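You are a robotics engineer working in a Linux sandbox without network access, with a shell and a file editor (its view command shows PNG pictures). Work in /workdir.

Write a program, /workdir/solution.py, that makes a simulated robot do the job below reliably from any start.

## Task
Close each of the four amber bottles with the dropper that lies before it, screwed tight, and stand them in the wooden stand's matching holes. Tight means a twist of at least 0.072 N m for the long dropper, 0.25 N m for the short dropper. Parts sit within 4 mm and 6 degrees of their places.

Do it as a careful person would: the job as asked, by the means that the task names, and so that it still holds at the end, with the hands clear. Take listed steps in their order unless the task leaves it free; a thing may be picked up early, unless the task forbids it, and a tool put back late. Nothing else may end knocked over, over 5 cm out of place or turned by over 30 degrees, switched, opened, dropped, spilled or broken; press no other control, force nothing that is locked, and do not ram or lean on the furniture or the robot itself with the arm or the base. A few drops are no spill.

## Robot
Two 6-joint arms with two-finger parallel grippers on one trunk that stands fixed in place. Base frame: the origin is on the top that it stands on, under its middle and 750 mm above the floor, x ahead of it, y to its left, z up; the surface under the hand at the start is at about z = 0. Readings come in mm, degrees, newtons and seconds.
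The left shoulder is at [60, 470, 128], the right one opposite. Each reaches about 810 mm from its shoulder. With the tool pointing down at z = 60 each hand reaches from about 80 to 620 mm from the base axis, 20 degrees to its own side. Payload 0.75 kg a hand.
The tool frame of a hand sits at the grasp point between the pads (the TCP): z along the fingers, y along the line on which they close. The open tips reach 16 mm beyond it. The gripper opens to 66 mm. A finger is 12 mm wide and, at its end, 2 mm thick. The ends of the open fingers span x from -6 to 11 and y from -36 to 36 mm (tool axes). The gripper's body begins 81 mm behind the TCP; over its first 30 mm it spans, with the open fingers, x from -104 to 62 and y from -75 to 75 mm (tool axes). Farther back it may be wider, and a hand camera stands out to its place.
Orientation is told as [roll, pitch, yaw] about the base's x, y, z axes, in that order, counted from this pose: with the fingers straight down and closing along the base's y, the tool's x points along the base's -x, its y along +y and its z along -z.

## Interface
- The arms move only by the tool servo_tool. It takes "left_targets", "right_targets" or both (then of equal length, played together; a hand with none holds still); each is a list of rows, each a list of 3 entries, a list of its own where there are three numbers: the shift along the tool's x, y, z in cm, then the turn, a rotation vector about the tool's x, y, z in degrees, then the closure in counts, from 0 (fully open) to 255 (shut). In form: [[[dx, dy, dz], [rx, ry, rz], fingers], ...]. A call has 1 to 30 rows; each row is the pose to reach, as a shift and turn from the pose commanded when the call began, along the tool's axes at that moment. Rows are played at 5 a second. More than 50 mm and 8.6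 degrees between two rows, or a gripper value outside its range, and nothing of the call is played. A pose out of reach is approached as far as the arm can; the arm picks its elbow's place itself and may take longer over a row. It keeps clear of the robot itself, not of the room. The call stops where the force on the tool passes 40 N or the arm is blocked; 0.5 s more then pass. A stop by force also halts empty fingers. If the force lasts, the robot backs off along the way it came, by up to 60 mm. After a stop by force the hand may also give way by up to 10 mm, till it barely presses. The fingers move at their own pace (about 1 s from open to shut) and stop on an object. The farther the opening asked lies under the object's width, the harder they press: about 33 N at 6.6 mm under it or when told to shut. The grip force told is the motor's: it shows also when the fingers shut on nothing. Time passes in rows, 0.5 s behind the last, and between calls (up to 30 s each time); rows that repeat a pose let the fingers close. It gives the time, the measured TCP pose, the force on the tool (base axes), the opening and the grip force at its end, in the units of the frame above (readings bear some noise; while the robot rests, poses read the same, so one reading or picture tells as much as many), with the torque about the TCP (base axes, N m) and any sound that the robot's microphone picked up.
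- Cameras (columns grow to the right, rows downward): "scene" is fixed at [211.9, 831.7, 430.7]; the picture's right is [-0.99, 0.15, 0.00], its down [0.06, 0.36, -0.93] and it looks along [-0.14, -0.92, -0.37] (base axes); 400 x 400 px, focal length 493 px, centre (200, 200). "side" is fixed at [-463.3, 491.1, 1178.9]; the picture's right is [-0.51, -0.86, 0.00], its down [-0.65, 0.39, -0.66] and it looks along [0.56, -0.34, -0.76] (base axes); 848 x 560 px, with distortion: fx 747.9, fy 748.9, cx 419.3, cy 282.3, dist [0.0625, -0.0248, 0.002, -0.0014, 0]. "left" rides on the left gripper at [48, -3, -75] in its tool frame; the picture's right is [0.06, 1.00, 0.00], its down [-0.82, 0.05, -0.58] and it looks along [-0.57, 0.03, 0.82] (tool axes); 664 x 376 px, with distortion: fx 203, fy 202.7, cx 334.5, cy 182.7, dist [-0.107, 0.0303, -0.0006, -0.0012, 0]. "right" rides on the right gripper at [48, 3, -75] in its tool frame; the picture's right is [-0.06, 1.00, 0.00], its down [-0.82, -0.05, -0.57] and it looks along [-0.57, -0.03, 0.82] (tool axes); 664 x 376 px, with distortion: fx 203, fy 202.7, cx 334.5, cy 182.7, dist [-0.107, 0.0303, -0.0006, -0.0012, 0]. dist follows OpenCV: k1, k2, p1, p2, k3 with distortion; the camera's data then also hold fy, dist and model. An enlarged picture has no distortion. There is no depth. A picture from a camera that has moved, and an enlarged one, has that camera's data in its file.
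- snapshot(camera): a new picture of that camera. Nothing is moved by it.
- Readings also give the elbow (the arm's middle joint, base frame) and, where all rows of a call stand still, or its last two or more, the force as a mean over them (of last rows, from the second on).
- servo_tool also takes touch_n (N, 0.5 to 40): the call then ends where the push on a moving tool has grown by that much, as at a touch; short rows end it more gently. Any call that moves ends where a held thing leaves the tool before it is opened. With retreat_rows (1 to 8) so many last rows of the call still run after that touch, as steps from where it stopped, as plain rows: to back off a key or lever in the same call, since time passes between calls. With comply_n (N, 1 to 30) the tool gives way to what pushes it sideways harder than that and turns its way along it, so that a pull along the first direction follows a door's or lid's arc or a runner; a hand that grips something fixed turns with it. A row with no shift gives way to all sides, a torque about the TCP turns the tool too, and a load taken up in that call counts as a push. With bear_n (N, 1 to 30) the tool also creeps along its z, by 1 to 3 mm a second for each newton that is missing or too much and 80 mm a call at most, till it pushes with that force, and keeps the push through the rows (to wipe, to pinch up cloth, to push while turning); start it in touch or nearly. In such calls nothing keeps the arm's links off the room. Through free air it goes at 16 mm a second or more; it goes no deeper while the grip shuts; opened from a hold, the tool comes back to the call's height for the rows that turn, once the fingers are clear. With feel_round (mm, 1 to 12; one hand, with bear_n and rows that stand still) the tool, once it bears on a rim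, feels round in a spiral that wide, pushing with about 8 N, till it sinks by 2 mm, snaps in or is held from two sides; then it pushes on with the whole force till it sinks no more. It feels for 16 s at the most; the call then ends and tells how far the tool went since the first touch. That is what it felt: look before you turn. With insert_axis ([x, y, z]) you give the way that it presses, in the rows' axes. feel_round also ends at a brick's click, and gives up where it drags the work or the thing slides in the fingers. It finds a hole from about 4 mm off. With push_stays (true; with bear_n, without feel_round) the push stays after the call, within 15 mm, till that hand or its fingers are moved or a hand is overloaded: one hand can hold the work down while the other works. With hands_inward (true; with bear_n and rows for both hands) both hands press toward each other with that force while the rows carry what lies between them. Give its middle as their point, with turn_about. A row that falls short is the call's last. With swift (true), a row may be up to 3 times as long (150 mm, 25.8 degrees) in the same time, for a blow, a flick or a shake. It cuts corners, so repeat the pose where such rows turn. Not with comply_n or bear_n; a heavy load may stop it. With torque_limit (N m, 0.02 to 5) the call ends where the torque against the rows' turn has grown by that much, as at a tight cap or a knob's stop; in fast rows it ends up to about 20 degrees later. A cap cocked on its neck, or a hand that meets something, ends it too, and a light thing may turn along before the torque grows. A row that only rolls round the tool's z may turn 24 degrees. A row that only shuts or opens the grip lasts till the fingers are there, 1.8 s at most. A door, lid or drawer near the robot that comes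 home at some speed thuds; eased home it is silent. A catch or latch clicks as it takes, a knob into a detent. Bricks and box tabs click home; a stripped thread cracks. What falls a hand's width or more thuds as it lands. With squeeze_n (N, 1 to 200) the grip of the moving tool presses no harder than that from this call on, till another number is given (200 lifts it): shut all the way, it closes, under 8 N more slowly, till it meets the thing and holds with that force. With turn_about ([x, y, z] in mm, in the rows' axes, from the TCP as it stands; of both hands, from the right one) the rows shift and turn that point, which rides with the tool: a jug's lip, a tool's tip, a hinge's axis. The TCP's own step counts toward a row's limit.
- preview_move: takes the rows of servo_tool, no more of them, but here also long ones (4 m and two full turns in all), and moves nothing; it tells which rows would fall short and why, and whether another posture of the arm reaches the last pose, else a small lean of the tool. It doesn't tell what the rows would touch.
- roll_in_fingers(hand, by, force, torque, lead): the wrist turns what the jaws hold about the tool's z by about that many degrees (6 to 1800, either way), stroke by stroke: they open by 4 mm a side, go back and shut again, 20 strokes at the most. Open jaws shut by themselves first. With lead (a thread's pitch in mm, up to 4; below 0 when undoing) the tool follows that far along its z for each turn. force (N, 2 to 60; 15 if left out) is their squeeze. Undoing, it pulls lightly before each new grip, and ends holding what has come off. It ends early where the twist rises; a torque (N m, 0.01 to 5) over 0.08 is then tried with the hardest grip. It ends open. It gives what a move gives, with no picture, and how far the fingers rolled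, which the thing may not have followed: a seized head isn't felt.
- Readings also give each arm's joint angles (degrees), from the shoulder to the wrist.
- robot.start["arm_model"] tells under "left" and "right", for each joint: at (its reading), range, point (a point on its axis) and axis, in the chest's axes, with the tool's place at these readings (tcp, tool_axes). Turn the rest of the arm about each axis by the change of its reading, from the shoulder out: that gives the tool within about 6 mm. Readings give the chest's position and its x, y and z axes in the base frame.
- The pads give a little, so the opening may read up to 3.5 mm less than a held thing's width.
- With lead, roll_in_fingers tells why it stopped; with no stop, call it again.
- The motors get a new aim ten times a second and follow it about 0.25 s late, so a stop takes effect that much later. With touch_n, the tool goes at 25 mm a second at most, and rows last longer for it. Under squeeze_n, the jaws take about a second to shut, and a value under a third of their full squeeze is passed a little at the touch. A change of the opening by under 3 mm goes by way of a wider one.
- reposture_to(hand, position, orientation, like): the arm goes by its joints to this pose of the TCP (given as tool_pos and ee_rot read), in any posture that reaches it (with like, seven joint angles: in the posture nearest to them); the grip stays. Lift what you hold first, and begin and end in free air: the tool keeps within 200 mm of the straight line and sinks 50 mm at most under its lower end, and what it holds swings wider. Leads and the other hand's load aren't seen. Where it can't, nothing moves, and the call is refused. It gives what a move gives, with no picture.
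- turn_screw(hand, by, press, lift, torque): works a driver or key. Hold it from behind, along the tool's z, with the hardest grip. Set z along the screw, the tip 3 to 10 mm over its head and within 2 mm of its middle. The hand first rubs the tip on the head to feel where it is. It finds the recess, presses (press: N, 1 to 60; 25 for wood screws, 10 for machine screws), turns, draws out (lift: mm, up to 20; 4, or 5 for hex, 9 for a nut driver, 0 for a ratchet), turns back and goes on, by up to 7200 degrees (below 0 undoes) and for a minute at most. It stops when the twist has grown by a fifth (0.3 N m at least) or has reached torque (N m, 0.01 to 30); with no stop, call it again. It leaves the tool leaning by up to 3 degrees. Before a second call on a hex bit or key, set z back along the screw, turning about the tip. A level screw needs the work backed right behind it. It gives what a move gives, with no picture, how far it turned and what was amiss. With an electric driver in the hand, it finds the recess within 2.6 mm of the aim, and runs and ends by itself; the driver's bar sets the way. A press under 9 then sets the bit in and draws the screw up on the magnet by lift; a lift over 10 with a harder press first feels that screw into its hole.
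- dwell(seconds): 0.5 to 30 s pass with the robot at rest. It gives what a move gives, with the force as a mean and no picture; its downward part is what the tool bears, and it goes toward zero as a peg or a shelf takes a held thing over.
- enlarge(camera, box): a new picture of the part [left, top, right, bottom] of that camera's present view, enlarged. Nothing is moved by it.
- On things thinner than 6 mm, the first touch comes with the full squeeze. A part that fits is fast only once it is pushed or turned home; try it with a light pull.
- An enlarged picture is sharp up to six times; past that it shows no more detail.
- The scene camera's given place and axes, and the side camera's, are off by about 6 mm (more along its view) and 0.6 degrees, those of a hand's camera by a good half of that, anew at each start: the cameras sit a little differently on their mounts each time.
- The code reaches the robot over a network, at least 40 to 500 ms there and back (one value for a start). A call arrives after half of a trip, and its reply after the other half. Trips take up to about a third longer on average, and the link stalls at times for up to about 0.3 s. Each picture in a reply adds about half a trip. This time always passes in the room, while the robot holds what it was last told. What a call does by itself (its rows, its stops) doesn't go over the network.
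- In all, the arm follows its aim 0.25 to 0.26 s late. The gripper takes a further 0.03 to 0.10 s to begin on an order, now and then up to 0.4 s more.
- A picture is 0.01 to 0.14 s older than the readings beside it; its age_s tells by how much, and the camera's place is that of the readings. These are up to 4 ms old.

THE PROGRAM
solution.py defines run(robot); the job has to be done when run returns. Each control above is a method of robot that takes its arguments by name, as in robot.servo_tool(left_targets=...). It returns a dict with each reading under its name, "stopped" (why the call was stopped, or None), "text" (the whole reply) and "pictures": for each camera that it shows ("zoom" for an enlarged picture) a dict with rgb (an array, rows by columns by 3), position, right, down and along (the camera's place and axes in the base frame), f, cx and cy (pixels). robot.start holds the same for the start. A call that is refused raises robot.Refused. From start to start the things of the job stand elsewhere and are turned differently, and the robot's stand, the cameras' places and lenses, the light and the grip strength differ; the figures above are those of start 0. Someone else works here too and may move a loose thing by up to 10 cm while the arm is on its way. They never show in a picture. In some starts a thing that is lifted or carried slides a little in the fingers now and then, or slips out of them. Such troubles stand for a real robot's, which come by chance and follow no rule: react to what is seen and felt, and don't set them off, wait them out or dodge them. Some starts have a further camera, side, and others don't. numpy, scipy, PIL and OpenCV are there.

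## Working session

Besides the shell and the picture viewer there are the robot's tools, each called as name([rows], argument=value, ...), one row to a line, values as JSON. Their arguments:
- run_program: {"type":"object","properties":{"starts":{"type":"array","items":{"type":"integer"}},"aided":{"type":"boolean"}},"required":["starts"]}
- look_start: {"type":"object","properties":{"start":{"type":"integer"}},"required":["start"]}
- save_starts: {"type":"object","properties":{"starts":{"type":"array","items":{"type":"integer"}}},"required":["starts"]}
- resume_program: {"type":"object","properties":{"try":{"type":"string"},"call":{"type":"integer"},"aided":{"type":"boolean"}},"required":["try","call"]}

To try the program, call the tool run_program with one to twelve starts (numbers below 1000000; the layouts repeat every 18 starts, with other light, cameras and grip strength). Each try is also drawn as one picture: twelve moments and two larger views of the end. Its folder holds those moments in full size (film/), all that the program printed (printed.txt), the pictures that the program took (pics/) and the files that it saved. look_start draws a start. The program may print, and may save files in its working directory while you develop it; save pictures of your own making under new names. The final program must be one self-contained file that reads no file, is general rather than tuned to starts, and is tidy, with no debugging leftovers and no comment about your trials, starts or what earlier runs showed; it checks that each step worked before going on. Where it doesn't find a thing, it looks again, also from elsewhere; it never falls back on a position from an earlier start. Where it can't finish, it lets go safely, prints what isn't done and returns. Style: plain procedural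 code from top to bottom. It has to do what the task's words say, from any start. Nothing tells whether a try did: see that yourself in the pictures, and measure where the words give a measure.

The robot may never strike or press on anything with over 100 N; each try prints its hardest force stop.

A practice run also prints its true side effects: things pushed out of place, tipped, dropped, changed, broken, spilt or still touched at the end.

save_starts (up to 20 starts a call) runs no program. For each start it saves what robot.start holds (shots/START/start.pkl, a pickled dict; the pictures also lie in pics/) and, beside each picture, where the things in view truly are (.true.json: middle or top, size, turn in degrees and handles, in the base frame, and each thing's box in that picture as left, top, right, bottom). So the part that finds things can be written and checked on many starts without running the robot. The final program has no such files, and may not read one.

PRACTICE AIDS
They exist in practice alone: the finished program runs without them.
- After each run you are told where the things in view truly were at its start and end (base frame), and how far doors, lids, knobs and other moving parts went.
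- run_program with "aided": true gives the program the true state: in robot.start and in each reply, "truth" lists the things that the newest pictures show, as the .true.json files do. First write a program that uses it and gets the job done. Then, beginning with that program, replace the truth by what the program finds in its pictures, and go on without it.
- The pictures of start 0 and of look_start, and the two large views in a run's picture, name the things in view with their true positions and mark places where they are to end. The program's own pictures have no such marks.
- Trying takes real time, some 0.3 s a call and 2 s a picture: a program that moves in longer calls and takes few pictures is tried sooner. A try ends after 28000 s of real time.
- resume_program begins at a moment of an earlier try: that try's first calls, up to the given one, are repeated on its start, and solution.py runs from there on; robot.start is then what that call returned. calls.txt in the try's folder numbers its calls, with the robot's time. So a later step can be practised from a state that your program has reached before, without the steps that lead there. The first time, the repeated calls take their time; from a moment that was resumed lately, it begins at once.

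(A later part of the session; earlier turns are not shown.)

```bash
cd /workdir && sed -n 420,900p solution.py
```

```text
    image = (cover(view, kind) - 0.5) * (1 - view.ignored)
    image = cv2.resize(image, None, fx=0.25, fy=0.25, interpolation=cv2.INTER_AREA)
    mask = silhouette(view, kind, pose, 0.25)
    scores = cv2.matchTemplate(np.pad(image.astype(np.float32), pad),
                               2 * mask - cv2.dilate(mask, np.ones((7, 7))), cv2.TM_CCORR)
    _, score, _, spot = cv2.minMaxLoc(scores)
    return view.pose[:3, :2] @ (np.array(spot) - pad) * 4 * depth / view.f, score


def fit_shape(view, kind, guess, spread, pivot=None, span=0, foot=False):
    """Lays a shape's contour on the picture. Gives its pose and the share of the contour that fits.

    `spread` tells how far the guess may be off: along the shape's x, y and z at the height
    `pivot` on its axis, and in its tilt about x and y. With `foot` only a bottle's foot is
    fitted, seen from above against wood: there the glass mirrors the light.
    """
    pivot = (height_of(kind) / 2 if pivot is None else pivot) * Z
    spread, image = np.r_[spread, 0.4], np.log(view.bright + 8) - 3 * view.red if foot else cover(view, kind)
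    if kind == 'cap':
        gloss = 2 * int(2 * view.f / norm(guess[:3, 3] - view.pose[:3, 3])) + 1
        image = cv2.morphologyEx(-np.log(view.bright + 0.1 * view.arm.table_bright), cv2.MORPH_CLOSE,
                                 cv2.getStructuringElement(cv2.MORPH_ELLIPSE, (gloss, gloss)))

    def placed(x):
        return guess @ frame(pivot + x[:3], turn([x[3], x[4], 0])) @ frame(-pivot)

    x = np.zeros(6)
    if span:
        x[:3] = guess[:3, :3].T @ slide_onto(view, kind, guess, span)[0]
    for reach in (24, 16, 10, 6, 4, 3):
        pose = placed(x)
        points, normals = contour(kind, (inv(pose) @ view.pose)[:3, 3])
        if foot:
            points, normals = points[points[:, 2] < 20], normals[points[:, 2] < 20]
        spots = pixels(view, carry(pose, points - x[5] * normals))
        ways = unit((normals @ pose[:3, :3].T @ view.pose[:3, :3])[:, :2])
        offsets, falls = find_edges(image, spots, ways, reach)
        edges = spots + ways * offsets[:, None]
        seen = (falls > 0.3) & in_picture(view, edges) & (sample(view.ignored, edges) < 0.5)

        def misses(x):
            return ((pixels(view, carry(placed(x), points - x[5] * normals)) - edges) * ways).sum(axis=1)[seen]

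        x = robust_fit(misses, spread, x, max(0.7, reach / 6))
    distance = norm(placed(x)[:3, 3] - view.pose[:3, 3])
    return placed(x), np.sum(np.abs(misses(x)) < max(1.5, 0.45 * view.f / distance)) / max(len(points), 50)


def slide_of(view, kind, pose):
    """How far a shape between the fingers has slid down its axis, by the rows of the picture that it fills."""
    slides, rows = np.arange(-4, 34, 0.5), np.arange(len(view.bright))
    section = np.vstack([SHAPES[kind] @ [side * X, Z] for side in (-1, 1)])
    across, down = pixels(view, carry(pose, section - slides[:, None, None] * Z)).T
    middle = np.c_[np.polyval(np.polyfit(down.ravel(), across.ravel(), 1), rows), rows]
    filled = np.cumsum(sample(cv2.blur(cover(view, kind), (25, 1)), middle) - 0.4)
    scores = np.interp(down.max(axis=0), rows, filled) - np.interp(down.min(axis=0), rows, filled)
    return slides[np.argmax(scores - np.abs(slides) * view.f / 3000)]


def stem_contrast(view, cap, start, end):
    """How clearly a glass stem shows along a lying cap's axis between two distances from its collar."""
    along, across = np.meshgrid(np.arange(start, end, 0.5), np.arange(-12, 12, 0.2), indexing='ij')
    best = 0
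    for swerve in np.radians(np.arange(-3, 3.1, 0.5)):
        spots = pixels(view, carry(cap, np.stack([0 * along, across + swerve * along, -along], axis=-1)))
        strip = np.log(sample(view.bright, spots) + 5)
        detail = np.median(gaussian_filter1d(strip, 1) - gaussian_filter1d(strip, 8), axis=0)
        best = max(best, np.std(detail[np.abs(across[0]) < STEM_RADIUS + 1.5]))
    return best


def fit_stem(view, ends, swerve, reach):
    """Shifts two points on a held stem sideways onto the light bar that it makes in the picture.

    The first may move by `reach` mm, the second by `swerve` more. Gives them and the bar's clearness.
    """
    across = unit(np.cross(ends[1] - ends[0], ends[0] - view.pose[:3, 3]))
    parts, offsets = np.linspace(0, 1, 50), np.arange(-30, 30.1, 0.1)
    line = np.linspace(*ends, 50)[:, None] + offsets[:, None] * across

    def shade(aside):
        return np.log(sample(view.bright, pixels(view, line + aside * across)) + 0.05 * view.arm.table_bright)

    steps = [np.tanh(3 * (shade(side * (STEM_RADIUS - 0.4)) - shade(side * (STEM_RADIUS + 0.4)))) for side in (-1, 1)]
    left, right = (np.maximum(step, -0.7 * step) for step in steps)
    bar = (left + right - 0.5 * np.abs(left - right)) / 2
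    shifts = np.array([[first, first + more] for first in np.arange(-reach, reach + 0.1, 0.2)
                       for more in np.arange(-swerve, swerve + 0.1, 0.2)])
    columns = np.round((shifts @ [1 - parts, parts] + 30) / 0.1).astype(int)
    scores = bar[np.arange(50), columns].mean(axis=1)
    weights = np.maximum(scores - 0.9 * scores.max(), 0) + 1e-12
    return ends + (weights @ shifts / weights.sum())[:, None] * across, scores.max()


def place_stand(view, around):
    """The stand's rough pose in a picture, by its lit top with the dark holes in it."""
    grid = np.mgrid[-260:260:2, -260:260:2].transpose(2, 1, 0) + around[:2]
    spots = pixels(view, np.dstack([grid, np.full(grid.shape[:2], STAND[2])]))
    wood, bright = (sample(wooden(view) * 1.0, spots) > 0.5) & in_picture(view, spots), sample(view.bright, spots)
    if wood.sum() < 700:
        return None
    top = (wood & (bright > 0.65 * np.percentile(bright[wood], 75))).astype(np.float32)
    best = (0, None)
    for azimuth in range(0, 360, 4):
        x, y = (np.mgrid[-124:125:2, -124:125:2].transpose(2, 1, 0) @ turn(azimuth * Z)[:2, :2]).transpose(2, 0, 1)
        beyond = np.maximum(np.abs(x) - STAND[0], np.abs(y) - STAND[1])
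        template = np.where(beyond < 0, 1, np.where(beyond < 12, -0.5, 0))
        for _, place, radius in HOLES:
            template[np.hypot(x - place, y) < radius] = -1
        _, score, _, (i, k) = cv2.minMaxLoc(cv2.matchTemplate(top, template.astype(np.float32), cv2.TM_CCORR))
        if score > best[0]:
            best = score, frame(np.r_[grid[k + 62, i + 62], 0], turn(azimuth * Z))
    return best[1]


def fit_stand(view, guess):
    """Lays the stand's contour and hole rims on the picture. Gives its pose and the length that fits."""
    corners = np.array([[x, y, z] for x in (-1, 1) for y in (-1, 1) for z in (0, 1)]) * STAND
    hull = corners[cv2.convexHull(pixels(view, carry(guess, corners)).astype(np.float32), returnPoints=False)[:, 0]]
    sides = [np.linspace(a, b, int(norm(b - a) / 2))[1:-1] for a, b in zip(hull, np.roll(hull, -1, axis=0))]
    rims = [np.c_[place + radius * np.cos(angles), radius * np.sin(angles), np.full(len(angles), STAND[2] - 1.5)]
            for _, place, radius in HOLES for angles in [np.arange(0, 2 * np.pi, 1 / radius)]]
    points = np.vstack(sides + rims)
    ahead = points + 0.01 * np.vstack([np.gradient(line, axis=0) for line in sides + rims])
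    inside = np.vstack([np.tile(STAND[2] / 2 * Z, (len(line), 1)) for line in sides]
                       + [np.tile(line.mean(axis=0), (len(line), 1)) for line in rims])
    is_rim = np.arange(len(points)) >= sum(len(line) for line in sides)
    tint = np.clip((view.red - view.arm.table_red) / 0.14, 0, 1)

    def placed(x):
        return frame(x[:3]) @ guess @ frame(np.zeros(3), turn(x[3] * Z))

    x = np.zeros(4)
    for reach in (24, 16, 10, 6, 4, 3):
        spots = pixels(view, carry(placed(x), points))
        ways = unit(pixels(view, carry(placed(x), ahead)) - spots) @ [[0, 1], [-1, 0]]
        ways *= np.sign((ways * (spots - pixels(view, carry(placed(x), inside)))).sum(axis=1))[:, None]
        offsets, falls = np.where(is_rim, find_edges(-np.log(view.bright + 8), spots, ways, reach),
                                  find_edges(tint, spots, ways, reach))
        edges = spots + ways * offsets[:, None]
        seen = (falls > 0.3) & in_picture(view, edges)

        def misses(x):
            return ((pixels(view, carry(placed(x), points)) - edges) * ways).sum(axis=1)[seen]

        x = robust_fit(misses, np.array([8, 8, 2.5, 4]), x, max(0.7, reach / 6))
    return placed(x), np.sum(np.abs(misses(x)) < 2)


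def blobs(view):
    """Amber and black patches on the table that could be bottles or caps."""
    found = []
    for kind in ('squat', 'cap'):
        count, labels = cv2.connectedComponents((cover(view, kind) > 0.5).astype(np.uint8))
        for label in range(1, count):
            rows, columns = np.nonzero(labels == label)
            spots = np.c_[columns, rows]
            local = carry(inv(view.pose), on_level(view, spots.mean(axis=0), 20))
            area = len(rows) * local[2] ** 3 / norm(local) / view.f ** 2
            family = 'cap' if kind == 'cap' else 'large' if area > 1750 else 'small'
            level, least, most = PATCHES[family]
            place = on_level(view, spots.mean(axis=0), level)
            if (len(rows) > 20 and least < area < most and norm(local) < 700 and in_picture(view, spots, 0).all()
                    and -30 < place[0] < 540 and -280 < place[1] < 640
                    and (kind == 'cap' or np.mean(wooden(view)[rows, columns]) < 0.5)):
                found.append(SimpleNamespace(family=family, view=view, spot=spots.mean(axis=0), place=place))
    return found


# ---------------------------------------------------------------- calibration

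def finger_edges(width):
    """Points on the fingertips' contour in the tool frame, and the contour's direction at each."""
    points, ways = [], []
    for side in (-1, 1):
        y = side * width / 2
        for a, b in (([4.65, y, TIPS], [-4.65, y, TIPS]), ([-4.65, y, TIPS], [-8.1, y, TIPS - 20]),
                     ([7.1, y + side * 11.3, TIPS - 14], [4.65, y + side * 3.8, TIPS])):
            points += list(np.linspace(a, b, 14)[1:-1])
            ways += [side * np.subtract(b, a)] * 12
    return np.array(points), np.array(ways)


def locate_camera(arm, views):
    """Finds where the camera sits on the hand from pictures of the open fingertips."""
    points, ways = finger_edges(arm.width)

    def mount(x):
        return frame(x[:3] + TIPS * Z, turn(x[3:])) @ frame(-TIPS * Z)

    x = np.zeros(6)
    for view in views:
        view.pose = arm.told_mount
    for reach in (30, 20, 12, 8, 5, 3):
        found = []
        for view in views:
            spots = pixels(view, carry(inv(mount(x)), points))
            normals = unit(pixels(view, carry(inv(mount(x)), points + 0.01 * ways)) - spots) @ [[0, 1], [-1, 0]]
            offsets, falls = find_edges(-np.log(view.bright + 8), spots, normals, reach)
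            seen = (falls > 0.15) & in_picture(view, spots)
            found.append((view, spots + normals * offsets[:, None], normals, seen))

        def misses(x):
            return np.concatenate([((pixels(view, carry(inv(mount(x)), points)) - edges) * normals).sum(axis=1)[seen]
                                   for view, edges, normals, seen in found])

        x = robust_fit(misses, np.array([6, 6, 6, 0.4, 0.4, 0.4]), x, max(0.5, reach / 8))
    if np.sum(np.abs(misses(x)) < 1.5) < 0.4 * len(points) * len(views):
        raise Trouble(f'the {arm.name} camera does not show its fingertips clearly')
    arm.mount = arm.rough_mount = mount(x) @ arm.told_mount


def match(found, marks):
    """Adds each patch to the mark that it shows, allowing for a common shift, or makes it a new mark."""
    def pairs(shift):
        near = sorted((norm((blob.place + shift - mark.place)[:2]), i, k) for i, blob in enumerate(found)
                      for k, mark in enumerate(marks) if blob.family == mark.family)
        chosen = {}
        for gap, i, k in near:
            if gap < 32 and i not in chosen and all(k != other for other, _ in chosen.values()):
                chosen[i] = k, gap
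        return chosen

    shifts = [np.zeros(3)] + [mark.place - blob.place for blob in found for mark in marks
                              if blob.family == mark.family and norm((mark.place - blob.place)[:2]) < 90]
    best = pairs(max(shifts, key=lambda shift: sum(1 - gap / 50 for _, gap in pairs(shift).values())
                     - norm(shift[:2]) / 100))
    for i, blob in enumerate(found):
        if i in best:
            marks[best[i][0]].blobs.append(blob)
        else:
            marks.append(SimpleNamespace(family=blob.family, place=blob.place, blobs=[blob]))


def adjust(marks):
    """Fits the joints' offsets, the cameras' mounts and the marks' places to all sightings."""
    spread = np.tile([1.5, 1.2, 1.2, 3, 2, 4, 0.6, 0.6, 0.6, 0.4, 0.4, 0.4], 2)
    views = list({id(blob.view): blob.view for mark in marks for blob in mark.blobs}.values())
    levels = np.array([PATCHES[mark.family][0] for mark in marks])

    def errors(x):
        for arm, part in zip(world.arms, x[:24].reshape(2, 12)):
            arm.fitted, arm.offset = part, part[:6]
            arm.mount = frame(part[6:9] + TIPS * Z, turn(part[9:])) @ frame(-TIPS * Z) @ arm.rough_mount
        for view in views:
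            view.pose = forward(view.arm, view.read + view.arm.offset) @ view.arm.mount
        misses = []
        for mark, place in zip(marks, x[24:].reshape(-1, 3)):
            mark.place = place
            for blob in mark.blobs:
                distance = norm(place - blob.view.pose[:3, 3])
                miss = (pixels(blob.view, place) - blob.spot) * distance / blob.view.f
                miss /= (1 + distance / 400) * (4 if mark.family == 'large' else 1)
                misses.append(miss / (1 + miss @ miss / 6) ** 0.35)
        return np.r_[np.ravel(misses), x[:24] / spread, (x[26::3] - levels) / 1.5]

    start = np.r_[world.arms[0].fitted, world.arms[1].fitted, np.ravel([mark.place for mark in marks])]
    errors(least_squares(errors, start, max_nfev=8).x)


# ---------------------------------------------------------------- finding the things

# Poses of the left hand (x, y, z, azimuth, pitch, roll); the right hand's are their mirror images.
PARK = (250, 400, 260, -20, 90, 0)
WAIT = (255, 310, 220, -92, 0, 0)
VIEWPOINTS = [(190, 380, 290, 20, 90, 0), (190, 150, 230, -120, 30, 180), (260, 280, 280, 70, 90, 0),
              (190, 50, 280, 0, 75, 0), (170, 160, 230, -20, 60, 0), (290, 30, 250, -175, 90, 0),
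              (160, 260, 250, 20, 90, 180), (250, 220, 220, -120, 45, 0)]


def own_pose(arm, x, y, z, azimuth, pitch, roll):
    return frame([x, y * arm.sign, z], pointing(azimuth * arm.sign, pitch, roll * arm.sign))


def park(arm):
    travel(arm, own_pose(arm, *PARK))


def stand_by(arm):
    """Takes an arm out of the other's way."""
    if not arm.load:
        park(arm)
    elif from_side(arm) and tool(arm)[2, 2] > -0.5:
        glide(arm, own_pose(arm, *WAIT))
    elif from_side(arm):
        travel(arm, own_pose(arm, *WAIT))


def get_ready(robot):
    start = robot.start
    world.robot, world.things, world.stand, world.far_edge = robot, [], None, 370
    world.mismatch = world.mismatch_above = np.zeros(3)
    world.arms = [SimpleNamespace(name=name, sign=sign, offset=np.zeros(6), fitted=np.zeros(12),
                                  side=np.zeros(6), grip=0, load=None) for name, sign in (('left', 1), ('right', -1))]
    for arm in world.arms:
        arm.shoulder = np.add(start['chest position'], start['arm_model'][arm.name]['point'][1])
    note(start)
    for arm in world.arms:
        picture = start['pictures'][arm.name]
        arm.mount = arm.rough_mount = arm.told_mount = inv(tool(arm)) @ camera_frame(picture)
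        arm.lens = np.array([[picture['f'], 0, picture['cx']],
                             [0, picture.get('fy', picture['f']), picture['cy']], [0, 0, 1]])
        arm.distortion = np.array(picture.get('dist', np.zeros(5)), float)
        arm.size = np.array(picture['rgb'].shape[1::-1])


def learn_table(arm, views):
    """Notes how the bare table looks to this camera."""
    def usual(name):
        values = []
        for view in views:
            rows, columns = np.mgrid[:view.bright.shape[0] // 2:8, :view.bright.shape[1]:8].reshape(2, -1)
            places = np.array([on_level(view, spot, 0) for spot in np.c_[columns, rows]])
            bare = (np.abs(places[:, 0] - 240) < 130) & (np.abs(places[:, 1] - 120) < 300)
            values.append(getattr(view, name)[rows[bare], columns[bare]])
        return np.median(np.concatenate(values))

    arm.table_bright, arm.table_amber, arm.table_red = usual('bright'), usual('amber'), usual('red')


def survey():
    """Looks over the table from many sides; calibrates both arms on the bottles and caps seen."""
    marks = []
    for arm in world.arms:
        views, tips = [], []
        for i, viewpoint in enumerate(VIEWPOINTS):
            swing(arm, own_pose(arm, *viewpoint))
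            views.append(look(arm, WIDE))
            if i in (2, 5, 6):
                tips.append(look(arm, FINGERTIPS))
        swing(arm, own_pose(arm, *PARK))
        locate_camera(arm, tips)
        learn_table(arm, views)
        arm.views = views
    waiting = [view for arm in world.arms for view in arm.views]
    for view in waiting:
        view.count = len(blobs(view))
    for view in sorted(waiting, key=lambda view: (-view.arm.sign, -view.count)):
        view.pose = forward(view.arm, view.read + view.arm.offset) @ view.arm.mount
        match(blobs(view), marks)
        if any(len(mark.blobs) > 1 for mark in marks):
            adjust([mark for mark in marks if len(mark.blobs) > 1])
    return marks


def standing(place):
    return frame([place[0], place[1], 0])


def lying(kind, place, azimuth, dip=0):
    """The pose of a thing that lies with its middle at a place and its stem or foot along an azimuth."""
    axes = turn(azimuth * Z) @ turn((dip - 90) * Y)
    return frame([place[0], place[1], radius_of(kind) + dip / 4], axes) @ frame(-middle_height(kind) * Z)


def lies(thing):
    return abs(thing.pose[2, 2]) < 0.5


def middle_height(kind):
    return 15 if kind == 'cap' else height_of(kind) / 2


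def middle_of(thing):
    return carry(thing.pose, middle_height(thing.kind) * Z)


def top_of(bottle):
    """How tall a bottle is, with its dropper if that is on it."""
    return height_of(bottle.kind) + (height_of('cap') - RESTING if bottle.dropper else 0)


def cap_on(bottle, pose):
    """The pose of the cap on a bottle that has the given pose."""
    return pose @ frame((height_of(bottle.kind) - (SCREWED if bottle.tight else RESTING)) * Z)


def nearer_arm(place):
    return min(world.arms, key=lambda arm: norm(place - arm.shoulder))


def go_see(arm, place):
    """Takes a hand to where its camera has a place on the table in clear view."""
    for pitch in (70, 80, 90, 100, 110, 60, 50, 40):
        axes = pointing(bearing(place - arm.shoulder), pitch)
        pose = frame(place - axes[:, 2] * (210 - place[2]) / -axes[2, 2], axes)
        if within_reach(arm, pose, 5) and norm((carry(pose, -HAND * Z) - arm.shoulder)[:2]) > 170:
            break
    travel(arm, forward(arm, drawn_back(arm, pose)))


def fit_lying(view, kind, place):
    """The pose of a thing that lies near a place, whichever way it points, and how well it fits."""
    azimuth = max(range(0, 360, 15), key=lambda way: slide_onto(view, kind, lying(kind, place, way), 20)[1])
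    return max((fit_shape(view, kind, lying(kind, place, way), [2, 10, 10, 10, 2], span=20)
                for way in (azimuth, azimuth + 180)), key=lambda fit: fit[1])


def fit_standing(view, kind, place):
    return fit_shape(view, kind, standing(place), [10, 10, 1.5, 0.3, 0.3], span=25)


def inspect(arm, family, place):
    """Looks closely at what may be a bottle or a dropper. None if it is neither."""
    go_see(arm, place)
    thing = SimpleNamespace(on_table=True, missing=False, blocked=[], stem=0, dip=0,
                            dropper=None, turned=0, tight=False, placed=False)
    if family == 'cap':
        thing.kind = 'cap'
        thing.pose, share = fit_lying(look_at(arm, [place], 42), 'cap', place)
        if share > 0.45:
            view = look_at(arm, carry(thing.pose, [[0, 0, 0], [0, 0, -LONG_STEM]]), 15)
            thing.longish = stem_contrast(view, thing.pose, SHORT_STEM + 8, LONG_STEM - 10)
    else:
        kinds = ('large',) if family == 'large' else ('slim', 'squat')
        view = look_at(arm, carry(standing(place), [[0, 0, 0], [0, 0, height_of(kinds[0])]]), 38)
        fits = [fit_standing(view, kind, place) for kind in kinds]
        (thing.pose, share), thing.kind = max(zip(fits, kinds), key=lambda pair: pair[0][1])
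        thing.slimmish = fits[0][1] - fits[-1][1]
    return thing if share > 0.45 else None


def pair_up(large, small, droppers):
    """Tells the parts apart and gives each bottle its dropper.

    The droppers lie in a row from left to right; of the two like bottles each gets the nearer one.
    """
    slim, *squat = sorted(small, key=lambda thing: -thing.slimmish)
    long = max(droppers, key=lambda thing: thing.longish)
    short = sorted((thing for thing in droppers if thing is not long), key=lambda thing: -thing.pose[1, 3])
    for bottle, kind in zip([large, slim] + squat, ('large', 'slim', 'squat', 'squat')):
        bottle.kind, bottle.name = kind, f'{kind} bottle'
    long.name, long.stem, long.dip = 'long dropper', LONG_STEM, 5
    for dropper in short:
        dropper.name, dropper.stem = 'short dropper', SHORT_STEM
    squat = min(squat, squat[::-1], key=lambda order: sum(
        norm(middle_of(bottle) - middle_of(dropper)) ** 2 for bottle, dropper in zip(order, short[1:])))
    return list(zip([large, slim] + squat, [long] + short))


def find_things():
    """Finds the four bottles and the four droppers. Gives them as pairs, in the order of the stand's holes."""
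    found = {'large': [], 'small': [], 'cap': []}
    wanted = {'large': 1, 'small': 3, 'cap': 4}
    for _ in range(3):
        marks = survey()
        while True:
            due = [mark for family in wanted for mark in sorted(
                (mark for mark in marks if mark.family == family and all(
                    norm((mark.place - middle_of(thing))[:2]) > 30 for thing in found[family])),
                key=lambda mark: -len(mark.blobs))[:wanted[family] - len(found[family])]]
            if not due:
                break
            mark = max(due, key=lambda mark: mark.place[1])
            marks = [rest for rest in marks if rest is not mark]
            arm = nearer_arm(mark.place)
            park(other(arm))
            thing = inspect(arm, mark.family, mark.place)
            if thing and all(norm(middle_of(thing) - middle_of(known)) > 15 for known in found[mark.family]):
                found[mark.family].append(thing)
                world.things.append(thing)
        for arm in world.arms:
            park(arm)
        if all(len(found[family]) == wanted[family] for family in wanted):
            return pair_up(found['large'][0], found['small'], found['cap'])
    raise Trouble('not all bottles and droppers were found')


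def find_again(thing):
    """Searches the table for a thing that is no longer where it was, beginning where it was last."""
    family = 'small' if thing.kind in ('slim', 'squat') else thing.kind
    free = [arm for arm in world.arms if not arm.load]
    known = [middle_of(rest) for rest in world.things if rest is not thing and rest.on_table
             and (rest.kind == 'cap') == (thing.kind == 'cap')]
    last = np.r_[np.clip(middle_of(thing)[:2], [100, -200], [380, 480]), 10]
    places = sorted((np.array([x, y, 10]) for x in (140, 320) for y in (-150, 50, 230, 410)),
                    key=lambda place: norm(place - last))
    for place in [last] + places:
        arm = min(free, key=lambda arm: norm(place - arm.shoulder))
        stand_by(other(arm))
        go_see(arm, place)
```

```bash
cd /workdir && sed -n 900,1260p solution.py
```

```text
        go_see(arm, place)
        for blob in sorted(blobs(look(arm, WIDE)), key=lambda blob: norm(blob.place - last)):
            if blob.family == family and all(norm((blob.place - rest)[:2]) > 25 for rest in known):
                go_see(arm, blob.place)
                view = look_at(arm, [blob.place], 27 + middle_height(thing.kind))
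                pose, share = fit_lying(view, thing.kind, blob.place)
                if family != 'cap' and share < 0.55:
                    pose, share = fit_standing(view, thing.kind, blob.place)
                if share > 0.4 and all(norm(carry(pose, middle_height(thing.kind) * Z) - rest) > 15 for rest in known):
                    thing.pose, thing.on_table, thing.missing = pose, True, False
                    return
    raise Trouble(f'the {thing.name} is nowhere to be seen')


def move_stand(pose):
    """Notes the stand's pose; the bottles in it go along."""
    for thing in world.things:
        if thing.placed:
            thing.pose = pose @ inv(world.stand) @ thing.pose
    world.stand = pose


def find_stand(arm):
    """Finds the wooden stand on the arm's own side of the table."""
    for x, y, z in ((330, 300, 280), (280, 180, 280), (330, 420, 280), (220, 300, 280)):
        travel(arm, own_pose(arm, x, y, z, 0, 90, 0))
        view = look(arm, WIDE)
        pose = place_stand(view, tool(arm)[:3, 3])
        if pose is not None:
            pose, length = fit_stand(look_at(arm, carry(pose, [-STAND, STAND]), 15), pose)
            if length > 300:
                move_stand(pose)
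                return
    raise Trouble('the stand was not found')


# ---------------------------------------------------------------- keeping clear

def hand_points(arm, opening):
    """Points on the gripper and on what it holds, in the tool frame."""
    points = [[x * (4.7 + 0.17 * back), side * (opening / 2 + out * (3 + 0.53 * back)), TIPS - back]
              for back in (0, 10, 20, 35, 50, 65, 80) for x in (-1, 1) for side in (-1, 1) for out in (0, 1)]
    for xs, ys, zs in (((-22, 22), range(-75, 76, 25), (-81, -105)), ((36, 62), (-15, 15), (-60, -90)),
                       ((-104, -65), (-21, 21), (-105, -145)), ((-30, 30), (-35, 35), (-150, -HAND))):
        points += [[x, y, z] for x in xs for y in ys for z in zs]
    if arm.load and arm.load.kind == 'cap':
        points += list(carry(arm.hold, [-arm.load.stem * Z, height_of('cap') * Z]))
    elif arm.load:
        points += list(carry(arm.hold, radius_of(arm.load.kind) * np.array([X, Y, -X, -Y])))
    return np.array(points)


def posts(skip=None):
    """What stands on the table, as upright cylinders: x, y, radius and top."""
    found = [[0, 0, 58, 70], [-15, 0, 40, 900]] + [[*arm.shoulder[:2], 55, 170] for arm in world.arms]
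    for thing in world.things:
        if thing is skip or not thing.on_table:
            continue
        if thing.kind == 'cap':
            found += [[*carry(thing.pose, along * Z)[:2], 10.5, 21] for along in (8, 20, 32)]
            found += [[*carry(thing.pose, -along * Z)[:2], 4, 14] for along in np.arange(5, thing.stem, 8)]
        else:
            found.append([*thing.pose[:2, 3], radius_of(thing.kind), thing.pose[2, 3] + top_of(thing)])
    return np.array(found)


def clutter_gap(points, edge):
    """How near points come to the clutter at the back of the table, which begins at x = edge."""
    left = points[points[:, 1] > -90]
    return min(np.maximum(edge + behind - left[:, 0], left[:, 2] - height).min(initial=np.inf)
               for behind, height in ((0, 130), (15, 185), (65, 300)))


def clearance(arm, poses, opening, target=None):
    """How near the hand comes to the other hand, to the clutter and to the things, but for its target."""
    points = np.vstack([carry(pose, hand_points(arm, opening)) for pose in poses])
    cylinders = posts(target)
    beside = norm(points[:, None, :2] - cylinders[:, :2], axis=2) - cylinders[:, 2]
    mate = carry(tool(other(arm)), hand_points(other(arm), other(arm).width))
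    edge = max(world.far_edge, middle_of(target)[0] + 45) if target else world.far_edge
    return min(np.maximum(beside, points[:, 2:] - cylinders[:, 3]).min(), clutter_gap(points, edge),
               norm(points[::3, None] - mate, axis=2).min() - 15)


def drawn_back(arm, pose):
    """The joint angles of a pose, drawn straight back till the hand is clear of the clutter."""
    while clutter_gap(carry(pose, hand_points(arm, arm.width)), world.far_edge) < 15:
        pose = frame(-10 * X) @ pose
    return joints_for(arm, pose)


def travel(arm, pose):
    """Moves through free air, by way of a high pose near the shoulder if the direct way is not clear."""
    if np.abs(joints_for(arm, pose) - arm.read - arm.offset).max() < 1.5:
        return
    start, end = drawn_back(arm, tool(arm)), drawn_back(arm, pose)

    def high(q):
        wrist = q[4] + (q[1] + q[2] - 80) * np.cos(np.radians(q[3]))
        return np.array([q[0], -4, 84, q[3], np.clip(wrist, 25, 120), q[5]])

    routes, gaps = [[start, end], [start, high((start + end) / 2), end], [start, high(start), high(end), end]], []
    for route in routes:
        path = [q for a, b in zip(route, route[1:]) for q in np.linspace(a, b, 12)]
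        gaps.append(min(clearance(arm, [forward(arm, q) for q in path[1:-1]], arm.width), 15))
        if gaps[-1] == 15:
            break
    swing(arm, *[forward(arm, q) for q in routes[int(np.argmax(gaps))]], pose)


# ---------------------------------------------------------------- picking up and putting down

PINCH_OPENING = 38
BELOW_LIP = {'large': 43, 'slim': 39, 'squat': 39}  # where a bottle is gripped from the side


def fallen(thing):
    return thing.kind != 'cap' and lies(thing)


def opening_for(thing):
    return OPEN if fallen(thing) else PINCH_OPENING


def grasp_height(thing):
    """Where on its axis a thing is picked up: by the collar, by the neck or, a fallen bottle, by the body."""
    if thing.kind == 'cap':
        return COLLAR / 2
    return height_of(thing.kind) - (BELOW_LIP[thing.kind] if lies(thing) else 4 if thing.dropper else 6.5)


def grasp_pose(thing, plan):
    """The tool's pose for pinching a thing from above."""
    azimuth, depth, lean = plan.outward, 6, np.radians(plan.lean)
    if lies(thing):
        azimuth = bearing(thing.pose[:3, 2] if fallen(thing) else -thing.pose[:3, 2])
        depth = (radius_of(thing.kind) - 3.5 - 4.7 * np.sin(lean)) / np.cos(lean)
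    axes = pointing(azimuth + plan.swerve, 90 - plan.lean)
    return frame(carry(thing.pose, grasp_height(thing) * Z), axes) @ frame((depth - TIPS) * Z)


def lift_for(thing):
    """How far a thing must be raised to pass over the others."""
    return 25 + max([60] + [top_of(rest) for rest in world.things
                            if rest is not thing and rest.on_table and rest.kind != 'cap' and not rest.placed])


def grasp_plans(arm, thing):
    """The swerves and leans with which the arm reaches a thing, those with the most room round the hand first."""
    plans, outward = [], bearing(thing.pose[:3, 3] - arm.shoulder)
    swerves, cost = ((0, -14, 14), 0.8) if lies(thing) else (range(-150, 151, 15), 0.01)
    for swerve in swerves:
        for lean in (0, 10) if fallen(thing) else (0, 10, 20, 30):
            plan = SimpleNamespace(outward=outward, swerve=swerve, lean=lean)
            pose = grasp_pose(thing, plan)
            if within_reach(arm, pose, 3) and within_reach(arm, raised(pose, lift_for(thing) + 10), 3):
                room = clearance(arm, [pose], opening_for(thing), thing)
                failures = sum(angle_between(pose[:3, 0], axes[:, 0]) < 8 for axes in thing.blocked)
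                plan.merit = min(room, 18) - 0.15 * lean - cost * abs(swerve) - 6 * failures
                plans.append(plan)
    return sorted(plans, key=lambda plan: -plan.merit)


def sight(arm, thing):
    """Takes the pose of a thing on the table anew from a close picture."""
    if lies(thing):
        kind, spread = thing.kind, [2, 6, 6, 6, 1.5]
        guess = lying(kind, middle_of(thing), bearing(-thing.pose[:3, 2]), thing.dip)
    elif thing.dropper:
        kind, spread, guess = 'cap', [6, 6, 2, 0.5, 0.5], cap_on(thing, frame(thing.pose[:3, 3]))
    else:
        kind, spread, guess = thing.kind, [6, 6, 2, 0.3, 0.3], standing(thing.pose[:3, 3])
    view = look_at(arm, carry(guess, [[0, 0, 0], [0, 0, height_of(kind)]]), radius_of(kind) + 14)
    pose, share = fit_shape(view, kind, guess, spread, span=14)
    if kind != thing.kind:
        pose = pose @ inv(cap_on(thing, np.eye(4)))
    if share < (0.55 if kind == 'cap' else 0.4):
        thing.missing = True
        raise Trouble(f'the {thing.name} is not where it was')
    thing.pose = pose


def centred(hold, height):
    """A round thing's pose in the tool frame after flat fingers have closed on it at a height on its axis."""
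    axis = unit(hold[:3, 2] * [1, 0, 1])
    return frame(carry(hold, height * Z) * [1, 0, 1], np.c_[np.cross(Y, axis), Y, axis]) @ frame(-height * Z)


def grip(arm, thing, pose, height):
    """Shuts the fingers on a thing that has the given pose, at a height on its axis."""
    arm.load, arm.hold, thing.on_table = thing, centred(inv(tool(arm)) @ pose, height), False
    fingers(arm, 0)


def let_go(arm, opening=PINCH_OPENING):
    arm.load = None
    fingers(arm, opening)


def held(arm):
    return tool(arm) @ arm.hold


def from_side(arm):
    """Whether the arm holds a bottle by its body."""
    return bool(arm.load) and arm.load.kind != 'cap' and abs(arm.hold[0, 2]) > 0.8


def sight_held(arm):
    """Takes the pose of the thing in a hand anew if it has slid or turned in the fingers."""
    thing = arm.load
    if thing.kind == 'cap' or from_side(arm):
        kind, part = thing.kind, np.eye(4)
    elif thing.tight:
        kind, part = 'cap', cap_on(thing, np.eye(4))
    else:
        return
    ends = [[0, 0, 0], [0, 0, height_of(kind)]]
    view = look_at(arm, carry(held(arm) @ part, ends + [[0, 0, -20]]), radius_of(kind) + 8)
    slide = slide_of(view, kind, held(arm) @ part)
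    if slide > 3.2:
        arm.hold = arm.hold @ frame(-(slide + 1) * Z)
    if from_side(arm):
        guess = held(arm)
        pose, share = fit_shape(view, kind, guess, [0.5, 0.5, 2, 0.3, 5], pivot=inv(arm.hold)[2, 3])
        if share > 0.62 and angle_between(pose[:3, 2], guess[:3, 2]) > 8:
            arm.hold = inv(tool(arm)) @ pose


def pick(arm, thing):
    """Picks a thing up from the table and lifts it over the others."""
    plans, lift = grasp_plans(arm, thing), lift_for(thing)
    if plans:
        travel(arm, raised(grasp_pose(thing, plans[0]), lift))
    for plan in plans:
        grasp = grasp_pose(thing, plan)
        if allowed(arm, raised(grasp, lift), grasp):
            break
    else:
        raise Trouble(f'the {thing.name} is out of reach')
    if plan is not plans[0]:
        travel(arm, raised(grasp, lift))
    if lies(thing) or thing.dropper:
        fingers(arm, opening_for(thing))
        glide(arm, raised(grasp, 55))
        sight(arm, thing)
    else:
        fingers(arm, OPEN)
        glide(arm, frame(max(30 - 1.5 * plan.lean, 0) * unit(grasp[:3, 0] * [1, 1, 0])) @ raised(grasp, 45))
        sight(arm, thing)
        fingers(arm, PINCH_OPENING)
    grasp = grasp_pose(thing, plan)
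    over = raised(grasp, 40 if thing.dropper or fallen(thing) else 24)
    glide(arm, over)
    settle(arm, over, 2)
    if all(glide(arm, raised(grasp, 0.3), stride=10) > 6 for _ in range(2)):
        thing.missing = True
        thing.blocked.append(grasp[:3, :3])
        raise Trouble(f'something is in the way of the fingers at the {thing.name}')
    settle(arm, grasp)
    grip(arm, thing, thing.pose, grasp_height(thing))
    glide(arm, raised(grasp, lift), stride=20)
    if fallen(thing):
        world.mismatch = world.mismatch_above = np.zeros(3)
        stand_by(arm)
    if thing.kind != 'cap':
        sight_held(arm)


def upright(arm, place, height, azimuth):
    """The tool pose that holds a bottle upright with its point at `height` on a place."""
    lean = np.degrees(np.arctan2(-arm.hold[0, 2], -arm.hold[2, 2]))
    return frame(place, pointing(azimuth, 90 - lean)) @ frame(-carry(arm.hold, height * Z))


def set_down(arm):
    """Puts the held thing on a free spot that both hands reach."""
    thing, cylinders = arm.load, posts()
    spots = [np.array([x, y, 0]) for x in range(150, 311, 20) for y in range(-60, 41, 20)
             if all(norm([x, y] - mate.shoulder[:2]) < 530 for mate in world.arms)]
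    spot = max(spots, key=lambda spot: min((norm(cylinders[:, :2] - spot[:2], axis=1) - cylinders[:, 2]).min(), 80)
               - norm(spot - [220, -10, 0]) / 20)

    def on_spot():
        if thing.kind == 'cap':
            return lying('cap', spot - thing.stem / 2 * X, 0, thing.dip) @ inv(arm.hold)
        return upright(arm, spot, 0, bearing(spot - arm.shoulder))

    travel(arm, raised(on_spot(), lift_for(thing)))
    sight_held(arm)
    glide(arm, raised(on_spot(), 18))
    touch_down(arm, raised(on_spot(), 18), lambda: tool(arm)[2, 3])
    thing.pose, thing.on_table = held(arm) if thing.kind == 'cap' else standing(held(arm)[:3, 3]), True
    let_go(arm)
    glide(arm, raised(tool(arm), 70), stride=20)


# ---------------------------------------------------------------- closing a bottle

STROKE = 120  # the hand's roll to either side
TIGHT = {LONG_STEM: 0.072 + 0.12, SHORT_STEM: 0.25 + 0.07}  # N m: the twist asked for, and more for friction
COCKED = 8  # a cap that leans more than this does not sit on its thread
# Where a part is tried, one after the other, if it does not go in at once.
ASIDES = [radius * turn(angle * Z)[:, 0] for radius, angle in (
    (0, 0), (2.8, 0), (0, 0), (1.8, 180), (1.8, 90), (1.8, 270), (1.5, 0))]


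def station(worker):
    """Where a bottle's lip is while it is being closed."""
    return np.array([250, 50 * worker.sign, 200])


def with_y(pose, way):
    """The same pose of a round thing, turned about its axis so that its y is nearest to `way`."""
    across = unit(np.cross(way, pose[:3, 2]))
    return frame(pose[:3, 3], np.c_[across, np.cross(pose[:3, 2], across), pose[:3, 2]])


def side_grasp(holder, kind, pose):
    """The holder's pose round the body of a bottle."""
    pose = with_y(pose, own_pose(holder, *WAIT)[:3, 1])
    return pose @ frame((height_of(kind) - BELOW_LIP[kind]) * Z, turn(90 * Y))


def present(holder):
    """Brings the bottle in the holder's hand to the station, upright."""
    foot = frame(station(other(holder)) - height_of(holder.load.kind) * Z)
    glide(holder, with_y(foot, own_pose(holder, *WAIT)[:3, 1]) @ inv(holder.hold))


def hand_over(worker, holder):
    """The holder takes the bottle's body from the side while the worker holds its neck."""
    bottle, lip = worker.load, station(worker)
    kind = bottle.kind
    travel(holder, own_pose(holder, *WAIT))
    fingers(holder, OPEN)
    travel(worker, upright(worker, lip, height_of(kind), 0))
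    pose = held(worker)
    for back, span, spread in ((70, 12, [0.05, 5, 5, 5, 0.02]), (30, 0, [0.05, 3, 1.5, 1, 0.02])):
        glide(holder, side_grasp(holder, kind, pose) @ frame(-back * Z))
        view = look_at(holder, carry(pose, [[0, 0, 0], [0, 0, height_of(kind)]]), radius_of(kind) + 14)
        pose, share = fit_shape(view, kind, with_y(pose, tool(holder)[:3, 1]), spread, height_of(kind) - 6, span)
        if share < 0.3:
            raise Trouble(f'the {holder.name} hand does not see the {bottle.name}')
    grasp = side_grasp(holder, kind, pose)
    glide(holder, grasp, stride=15)
    settle(holder, grasp, 1.5)
    mismatch = carry(held(worker), height_of(kind) * Z) - carry(pose, height_of(kind) * Z)
    mismatch[2] = min(mismatch[2], 0)  # a bottle that hangs lower than the worker knows has slid in its fingers
    world.mismatch = world.mismatch_above = mismatch
    grip(holder, bottle, pose, height_of(kind) - BELOW_LIP[kind])
    let_go(worker)
    glide(worker, raised(tool(worker), 45))
    stand_by(holder)


def presented(holder):
    """The pose of the holder's bottle as the worker must take it, since the two arms' errors differ."""
    return frame(world.mismatch) @ held(holder)
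```

```bash
cd /workdir && sed -n 1260,1625p solution.py
```

```text
def over_neck(worker, pose, kind, gap):
    """The worker's pose that holds the dropper on a bottle's axis, its collar `gap` over the lip."""
    cap = with_y(pose, pointing(-20 * worker.sign, 0, 180)[:, 1]) @ frame((height_of(kind) + gap) * Z)
    return cap @ inv(worker.hold)


def line_up(worker, holder, first):
    """Measures where the stem is beside the bottle's axis, corrects for it and tells how far off it was.

    Each hand's camera tells that across its own line of sight, so the errors of the two arms drop out.
    The first look, with the whole stem in view, also tells how the dropper leans in the fingers.
    """
    kind, cap, axis = holder.load.kind, held(worker), held(holder)[:3, 2]
    length = worker.load.stem - 9 if first else 11
    ends, lip = carry(cap, [[0, 0, -2], [0, 0, -length]]), height_of(kind) * Z
    ways, gaps = [axis], [[0, 0]]
    for arm, shift in ((holder, -world.mismatch), (worker, np.zeros(3))):
        guess = with_y(frame(shift) @ presented(holder), tool(arm)[:3, 1])
        view = look_at(arm, np.vstack([ends + shift, carry(guess, lip - 36 * Z)]), radius_of(kind) + 4)
        if arm is holder:
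            bottle, share = fit_shape(view, kind, guess, [0.05, 1.5, 1.5, 0.02, 0.02])
            stem, clearness = fit_stem(view, ends + shift, 0.15 * length if first else 0, 13 if first else 5)
        else:
            ignore_table_bottles(view)
            bottle, share = max((fit_shape(view, kind, guess, [0.05, 5, 5, 1, 0.02], span=span) for span in (0, 12)),
                                key=lambda fit: fit[1])
            stem, clearness = ends, 1
        mouth = carry(bottle, lip)
        ways.append(unit(np.cross(axis, mouth - view.pose[:3, 3])))
        gaps.append((stem - mouth) @ ways[-1])
        if share < 0.12 or clearness < (0.35 if first else 0.6):
            if first:
                raise Trouble('the stem and the neck are not seen clearly')
            gaps[-1] = [0, 0]
    upper, lower = np.linalg.solve(ways, gaps).T
    if first:
        lean = np.degrees(np.cross(cap[:3, 2], unit(axis * (length - 2) + upper - lower)))
        worker.hold = worker.hold @ frame(-2 * Z, turn(lean @ cap[:3, :3])) @ frame(2 * Z)
    error = ends[0] - upper - carry(presented(holder), lip)
    world.mismatch = world.mismatch + error - (error @ axis) * axis
    return max(norm(upper), norm(lower))


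def collar_gap(worker, holder):
    return (inv(presented(holder)) @ held(worker))[2, 3] - height_of(holder.load.kind)


def seat(worker, holder):
    """Lowers the collar over the neck. If it stays on the lip, lifts it and tries a little to the side."""
    kind, gaps = holder.load.kind, []
    for aside in ASIDES:
        goal = over_neck(worker, frame(aside) @ presented(holder), kind, 4)
        glide(worker, goal, stride=8)
        settle(worker, goal, 0.8)
        gaps.append(touch_down(worker, goal, lambda: collar_gap(worker, holder)))
        if gaps[-1] < max(max(gaps) - 5, -RESTING):
            return
        glide(worker, raised(tool(worker), 11 - collar_gap(worker, holder)), stride=6)
    raise Trouble('the collar does not go over the neck')


def insert(worker, holder):
    """Lowers the dropper's stem into the bottle and leaves its cap resting on the neck."""
    bottle, dropper = holder.load, worker.load
    kind, stem = bottle.kind, dropper.stem
    stand_by(holder)
    sight_held(holder)
    if tool(worker)[2, 0] < 0.5:
        travel(worker, own_pose(worker, 250, 150, 260, -20, 90, 0))
    foot = frame(station(worker) - height_of(kind) * Z)
    travel(worker, over_neck(worker, foot, kind, stem + 30))
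    sight_held(worker)
    if carry(held(worker), -stem * Z)[2] < station(worker)[2] + 22:
        glide(worker, over_neck(worker, foot, kind, stem + 30))
    present(holder)
    for gap, first in ((stem + 15, True), (27, False)):
        for _ in range(4):
            goal = over_neck(worker, presented(holder), kind, gap)
            glide(worker, goal, stride=12)
            if collar_gap(worker, holder) > gap + 7:
                raise Trouble('the stem has met the lip')
            settle(worker, goal, 1.5)
            if line_up(worker, holder, first) < 2.5:
                break
        else:
            raise Trouble('the stem does not line up with the neck')
    seat(worker, holder)
    bottle.dropper, bottle.turned = dropper, 0
    let_go(worker)
    glide(worker, tool(worker) @ frame(-40 * Z), stride=15)
    glide(worker, raised(tool(worker), 60))


def over_cap(worker, holder, angle, height=0):
    """The worker's pose from above, `height` over its place round the collar, its last joint at an angle."""
    cap = cap_on(holder.load, presented(holder))
    azimuth = bearing(cap[:3, 3] - worker.shoulder) - angle - worker.offset[5]
    return with_y(cap, pointing(azimuth)[:, 1]) @ frame((2 + TIPS + height) * Z, DOWN)


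def reach_over(worker, holder):
    """Takes the worker's open hand over the neck of the bottle that the holder presents."""
    present(holder)
    world.mismatch = world.mismatch_above
    if tool(worker)[2, 0] > 0.5:
        glide(worker, over_cap(worker, holder, STROKE * worker.sign, 55))
    else:
        travel(worker, over_cap(worker, holder, np.clip(worker.read[5], -STROKE, STROKE), 55))


def sight_cap(worker, holder):
    """Takes the place of the cap on the held bottle anew. Tells whether it sits straight."""
    guess = cap_on(holder.load, presented(holder))
    view = look_at(worker, carry(guess, [[0, 0, 0], [0, 0, height_of('cap')]]), 20)
    seen, share = fit_shape(view, 'cap', guess, [3, 3, 3, 3, 3], pivot=COLLAR / 2, span=12)
    straight = angle_between(seen[:3, 2], guess[:3, 2]) < COCKED
    if share < 0.4:
        holder.load.dropper.missing, holder.load.dropper, holder.load.tight = True, None, False
        raise Trouble(f'the dropper is not on the {holder.load.name}')
    if straight:
        world.mismatch = world.mismatch + carry(seen, COLLAR / 2 * Z) - carry(guess, COLLAR / 2 * Z)
    return straight


def come_round(worker, holder, angle, height=0, opening=PINCH_OPENING):
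    """Brings the open fingers round the collar, or lower. Tells whether a cap sits straight there."""
    fingers(worker, opening)
    roll(worker, angle)
    glide(worker, over_cap(worker, holder, angle, 45))
    straight = bool(holder.load.dropper) and sight_cap(worker, holder)
    goal = over_cap(worker, holder, angle, height)
    glide(worker, goal, stride=15)
    settle(worker, goal, 1.0)
    return straight


def twist(arm):
    """The mean twist that a resting hand keeps up about its axis."""
    return np.mean([-tool(arm)[:3, 2] @ note(world.robot.dwell(seconds=0.5))[arm.name + '_torque'] for _ in range(4)])


def screw(worker, holder):
    """Turns the cap down from above, stroke by stroke, till it bears the twist that is asked for."""
    bottle, wanted = holder.load, TIGHT[holder.load.dropper.stem]
    reach_over(worker, holder)
    for _ in range(5):
        come_round(worker, holder, -STROKE)
        fingers(worker, 0, 15)
        reply = roll(worker, STROKE, pace=9, press=2.5, torque_limit=0.1)
        bottle.turned += worker.read[5] + STROKE
        if reply['stopped']:
            break
    for _ in range(3):
        straight = come_round(worker, holder, -STROKE)
        fingers(worker, 0)
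        for _ in range(10):
            reply = roll(worker, worker.read[5] + 2, pace=1)
            if reply[worker.name + '_torque'][2] > wanted and twist(worker) > wanted:
                bottle.tight = straight and bottle.turned > 360
                if bottle.tight:
                    return
                roll(worker, -STROKE - 40, pace=9)
                raise Trouble(f'the cap is jammed on the {bottle.name}')
    raise Trouble(f'the {bottle.name} does not get tight')


def take_back(worker, holder):
    """The worker takes the bottle from above, by its cap if that is tight, and the holder draws away."""
    bottle = holder.load
    if norm(tool(worker)[:3, 3] - over_cap(worker, holder, 0)[:3, 3]) > 25:
        reach_over(worker, holder)
    across = bearing(station(worker) - worker.shoulder)
    height = 0 if bottle.tight else RESTING + 5 - BELOW_LIP[bottle.kind]
    opening = PINCH_OPENING if bottle.tight else OPEN
    come_round(worker, holder, across, height, opening)
    grip(worker, bottle, presented(holder), height_of(bottle.kind) - 5 + height)
    let_go(holder, OPEN)
    glide(holder, tool(holder) @ frame(-60 * Z), stride=20)
    glide(holder, own_pose(holder, *WAIT))


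# ---------------------------------------------------------------- the stand

def sight_foot(arm, view):
    """Takes the pose of a bottle that hangs over the stand anew, since it may have swung round its collar."""
    kind, fits = arm.load.kind, []
    pivot = height_of(kind) - 5
    for angle in range(-12, 13, 4):
        guess = held(arm) @ frame(pivot * Z, turn(angle * Y)) @ frame(-pivot * Z)
        pose, share = fit_shape(view, kind, guess, [1, 2, 0.05, 0.02, 4], pivot, foot=True)
        fits.append((share - 0.004 * abs(angle), pose))
    share, pose = max(fits, key=lambda fit: fit[0])
    if share > 0.6:
        arm.hold = inv(tool(arm)) @ pose


def put_in_stand(arm, hole):
    """Stands the held bottle in a hole of the stand."""
    bottle = arm.load

    def floor():
        return carry(world.stand, [HOLES[hole][1], 0, HOLE_FLOOR])

    def over_hole(height):
        return upright(arm, floor() + height * Z, 0, bearing(world.stand[:3, 0]))

    def see_hole(height):
        glide(arm, over_hole(height))
        view = look_at(arm, [floor() + 18 * Z], 65)
        pose, length = fit_stand(view, world.stand)
        if length < 100:
            glide(arm, over_hole(clear))
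            find_stand(arm)
            raise Trouble('the stand has moved')
        move_stand(pose)
        sight_foot(arm, view)

    clear = 20 + max([50] + [top_of(rest) for rest in world.things if rest.placed])
    travel(arm, over_hole(clear))
    sight_held(arm)
    see_hole(70)
    for aside in ASIDES[:1] + ASIDES[2:]:
        see_hole(38)
        goal = frame(aside) @ over_hole(26)
        glide(arm, goal, stride=10)
        settle(arm, goal, 0.8)
        level = touch_down(arm, goal, lambda: held(arm)[2, 3] - floor()[2], lowest=2)
        if level < 8:
            break
        glide(arm, raised(tool(arm), 25), stride=8)
    else:
        raise Trouble(f'the {bottle.name} does not go into its hole')
    bottle.pose, bottle.on_table = frame(floor()), True
    let_go(arm)
    glide(arm, over_hole(55), stride=15)
    sight(arm, bottle)
    if norm(carry(bottle.pose, height_of(bottle.kind) * Z) - floor() - height_of(bottle.kind) * Z) > 7:
        raise Trouble(f'the {bottle.name} does not sit in its hole')
    bottle.placed = True
    glide(arm, over_hole(clear))


# ---------------------------------------------------------------- the job

def choose_worker(bottle, dropper):
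    """The hand that has more room at both parts; the right one if even, since it also serves the stand."""
    def merit(arm):
        on_bottle, on_dropper = grasp_plans(arm, bottle), grasp_plans(arm, dropper)
        if not on_dropper:
            return -1000
        return min(on_dropper[0].merit, on_bottle[0].merit if on_bottle else 0, 12) + 3 * (arm.name == 'right')

    return max(world.arms, key=merit)


def next_step(bottle, dropper, hole):
    """Does the one step that is due, going by where the bottle and its dropper are. True when all are done."""
    right = world.arms[1]
    carrier = next((arm for arm in world.arms if arm.load is bottle), None)
    if bottle.missing:
        find_again(bottle)
    elif dropper.missing:
        find_again(dropper)
    elif carrier is None:
        arm = right if bottle.tight else choose_worker(bottle, dropper)
        if fallen(bottle):  # the hand that picks it up has it by the body, and so is its holder
            arm = other(arm)
        if not grasp_plans(arm, bottle):
            arm = other(arm)
        stand_by(other(arm))
        pick(arm, bottle)
    elif not from_side(carrier):
        if bottle.tight and carrier is right:
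            put_in_stand(right, hole)
        elif bottle.tight or not grasp_plans(carrier, dropper):
            set_down(carrier)
        else:
            hand_over(carrier, other(carrier))
    elif other(carrier).load:
        insert(other(carrier), carrier)
    elif bottle.dropper and not bottle.tight:
        screw(other(carrier), carrier)
    elif bottle.tight or not grasp_plans(other(carrier), dropper):
        take_back(other(carrier), carrier)
    else:
        stand_by(carrier)
        pick(other(carrier), dropper)
    return bottle.placed


def put_away():
    """Does one step toward empty hands. True when they are empty."""
    for arm in sorted(world.arms, key=from_side):
        if from_side(arm):
            take_back(other(arm), arm)
        elif arm.load:
            stand_by(other(arm))
            set_down(arm)
        else:
            continue
        return False
    return True


def draw_back():
    """Parts the hands and takes them clear after a step has failed."""
    for arm in sorted(world.arms, key=from_side):
        servo(arm, np.zeros((5, 2, 3)))
        if arm.load is None or (arm.load is other(arm).load and not from_side(arm)):
            level = abs(tool(arm)[2, 2]) < 0.5
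            let_go(arm, max(arm.width, OPEN if level else PINCH_OPENING))
            if level:
                glide(arm, tool(arm) @ frame(-45 * Z), stride=15)
                continue
        if not from_side(arm):
            glide(arm, raised(tool(arm), np.clip(330 - tool(arm)[2, 3], 0, 110)), stride=15)
    return True


def persist(step, *parts):
    """Repeats a step till it tells that all is done, drawing back after each failure. False if it never does."""
    failures, failed = 0, False
    for _ in range(40):
        try:
            if failed:
                draw_back()
            failed = False
            if step(*parts):
                return True
        except (Trouble, world.robot.Refused, ValueError, cv2.error) as trouble:
            print(f'Trouble: {trouble}.')
            failures, failed = failures + 1, True
            if failures > 4:
                break
    return False


def look_round():
    world.things = []
    world.pairs = find_things()
    find_stand(world.arms[1])
    behind_parts = max(middle_of(thing)[0] for thing in world.things) + 45
    world.far_edge = max(world.far_edge, min(behind_parts, world.stand[0, 3] + 70))
    return True


def withdraw():
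    for arm in world.arms:
        park(arm)
    return True


def run(robot):
    get_ready(robot)
    if not (persist(withdraw) and persist(look_round)):
        print('Not done: no bottle is closed, since the things were not all found.')
        return
    for hole, (bottle, dropper) in enumerate(world.pairs):
        if not persist(next_step, bottle, dropper, hole):
            print(f'Not done: the {bottle.name} is not closed and in its hole.')
            persist(draw_back)
            if not persist(put_away):
                print('Not done: the remaining bottles, since a hand could not put its load down.')
                return
    persist(withdraw)
```

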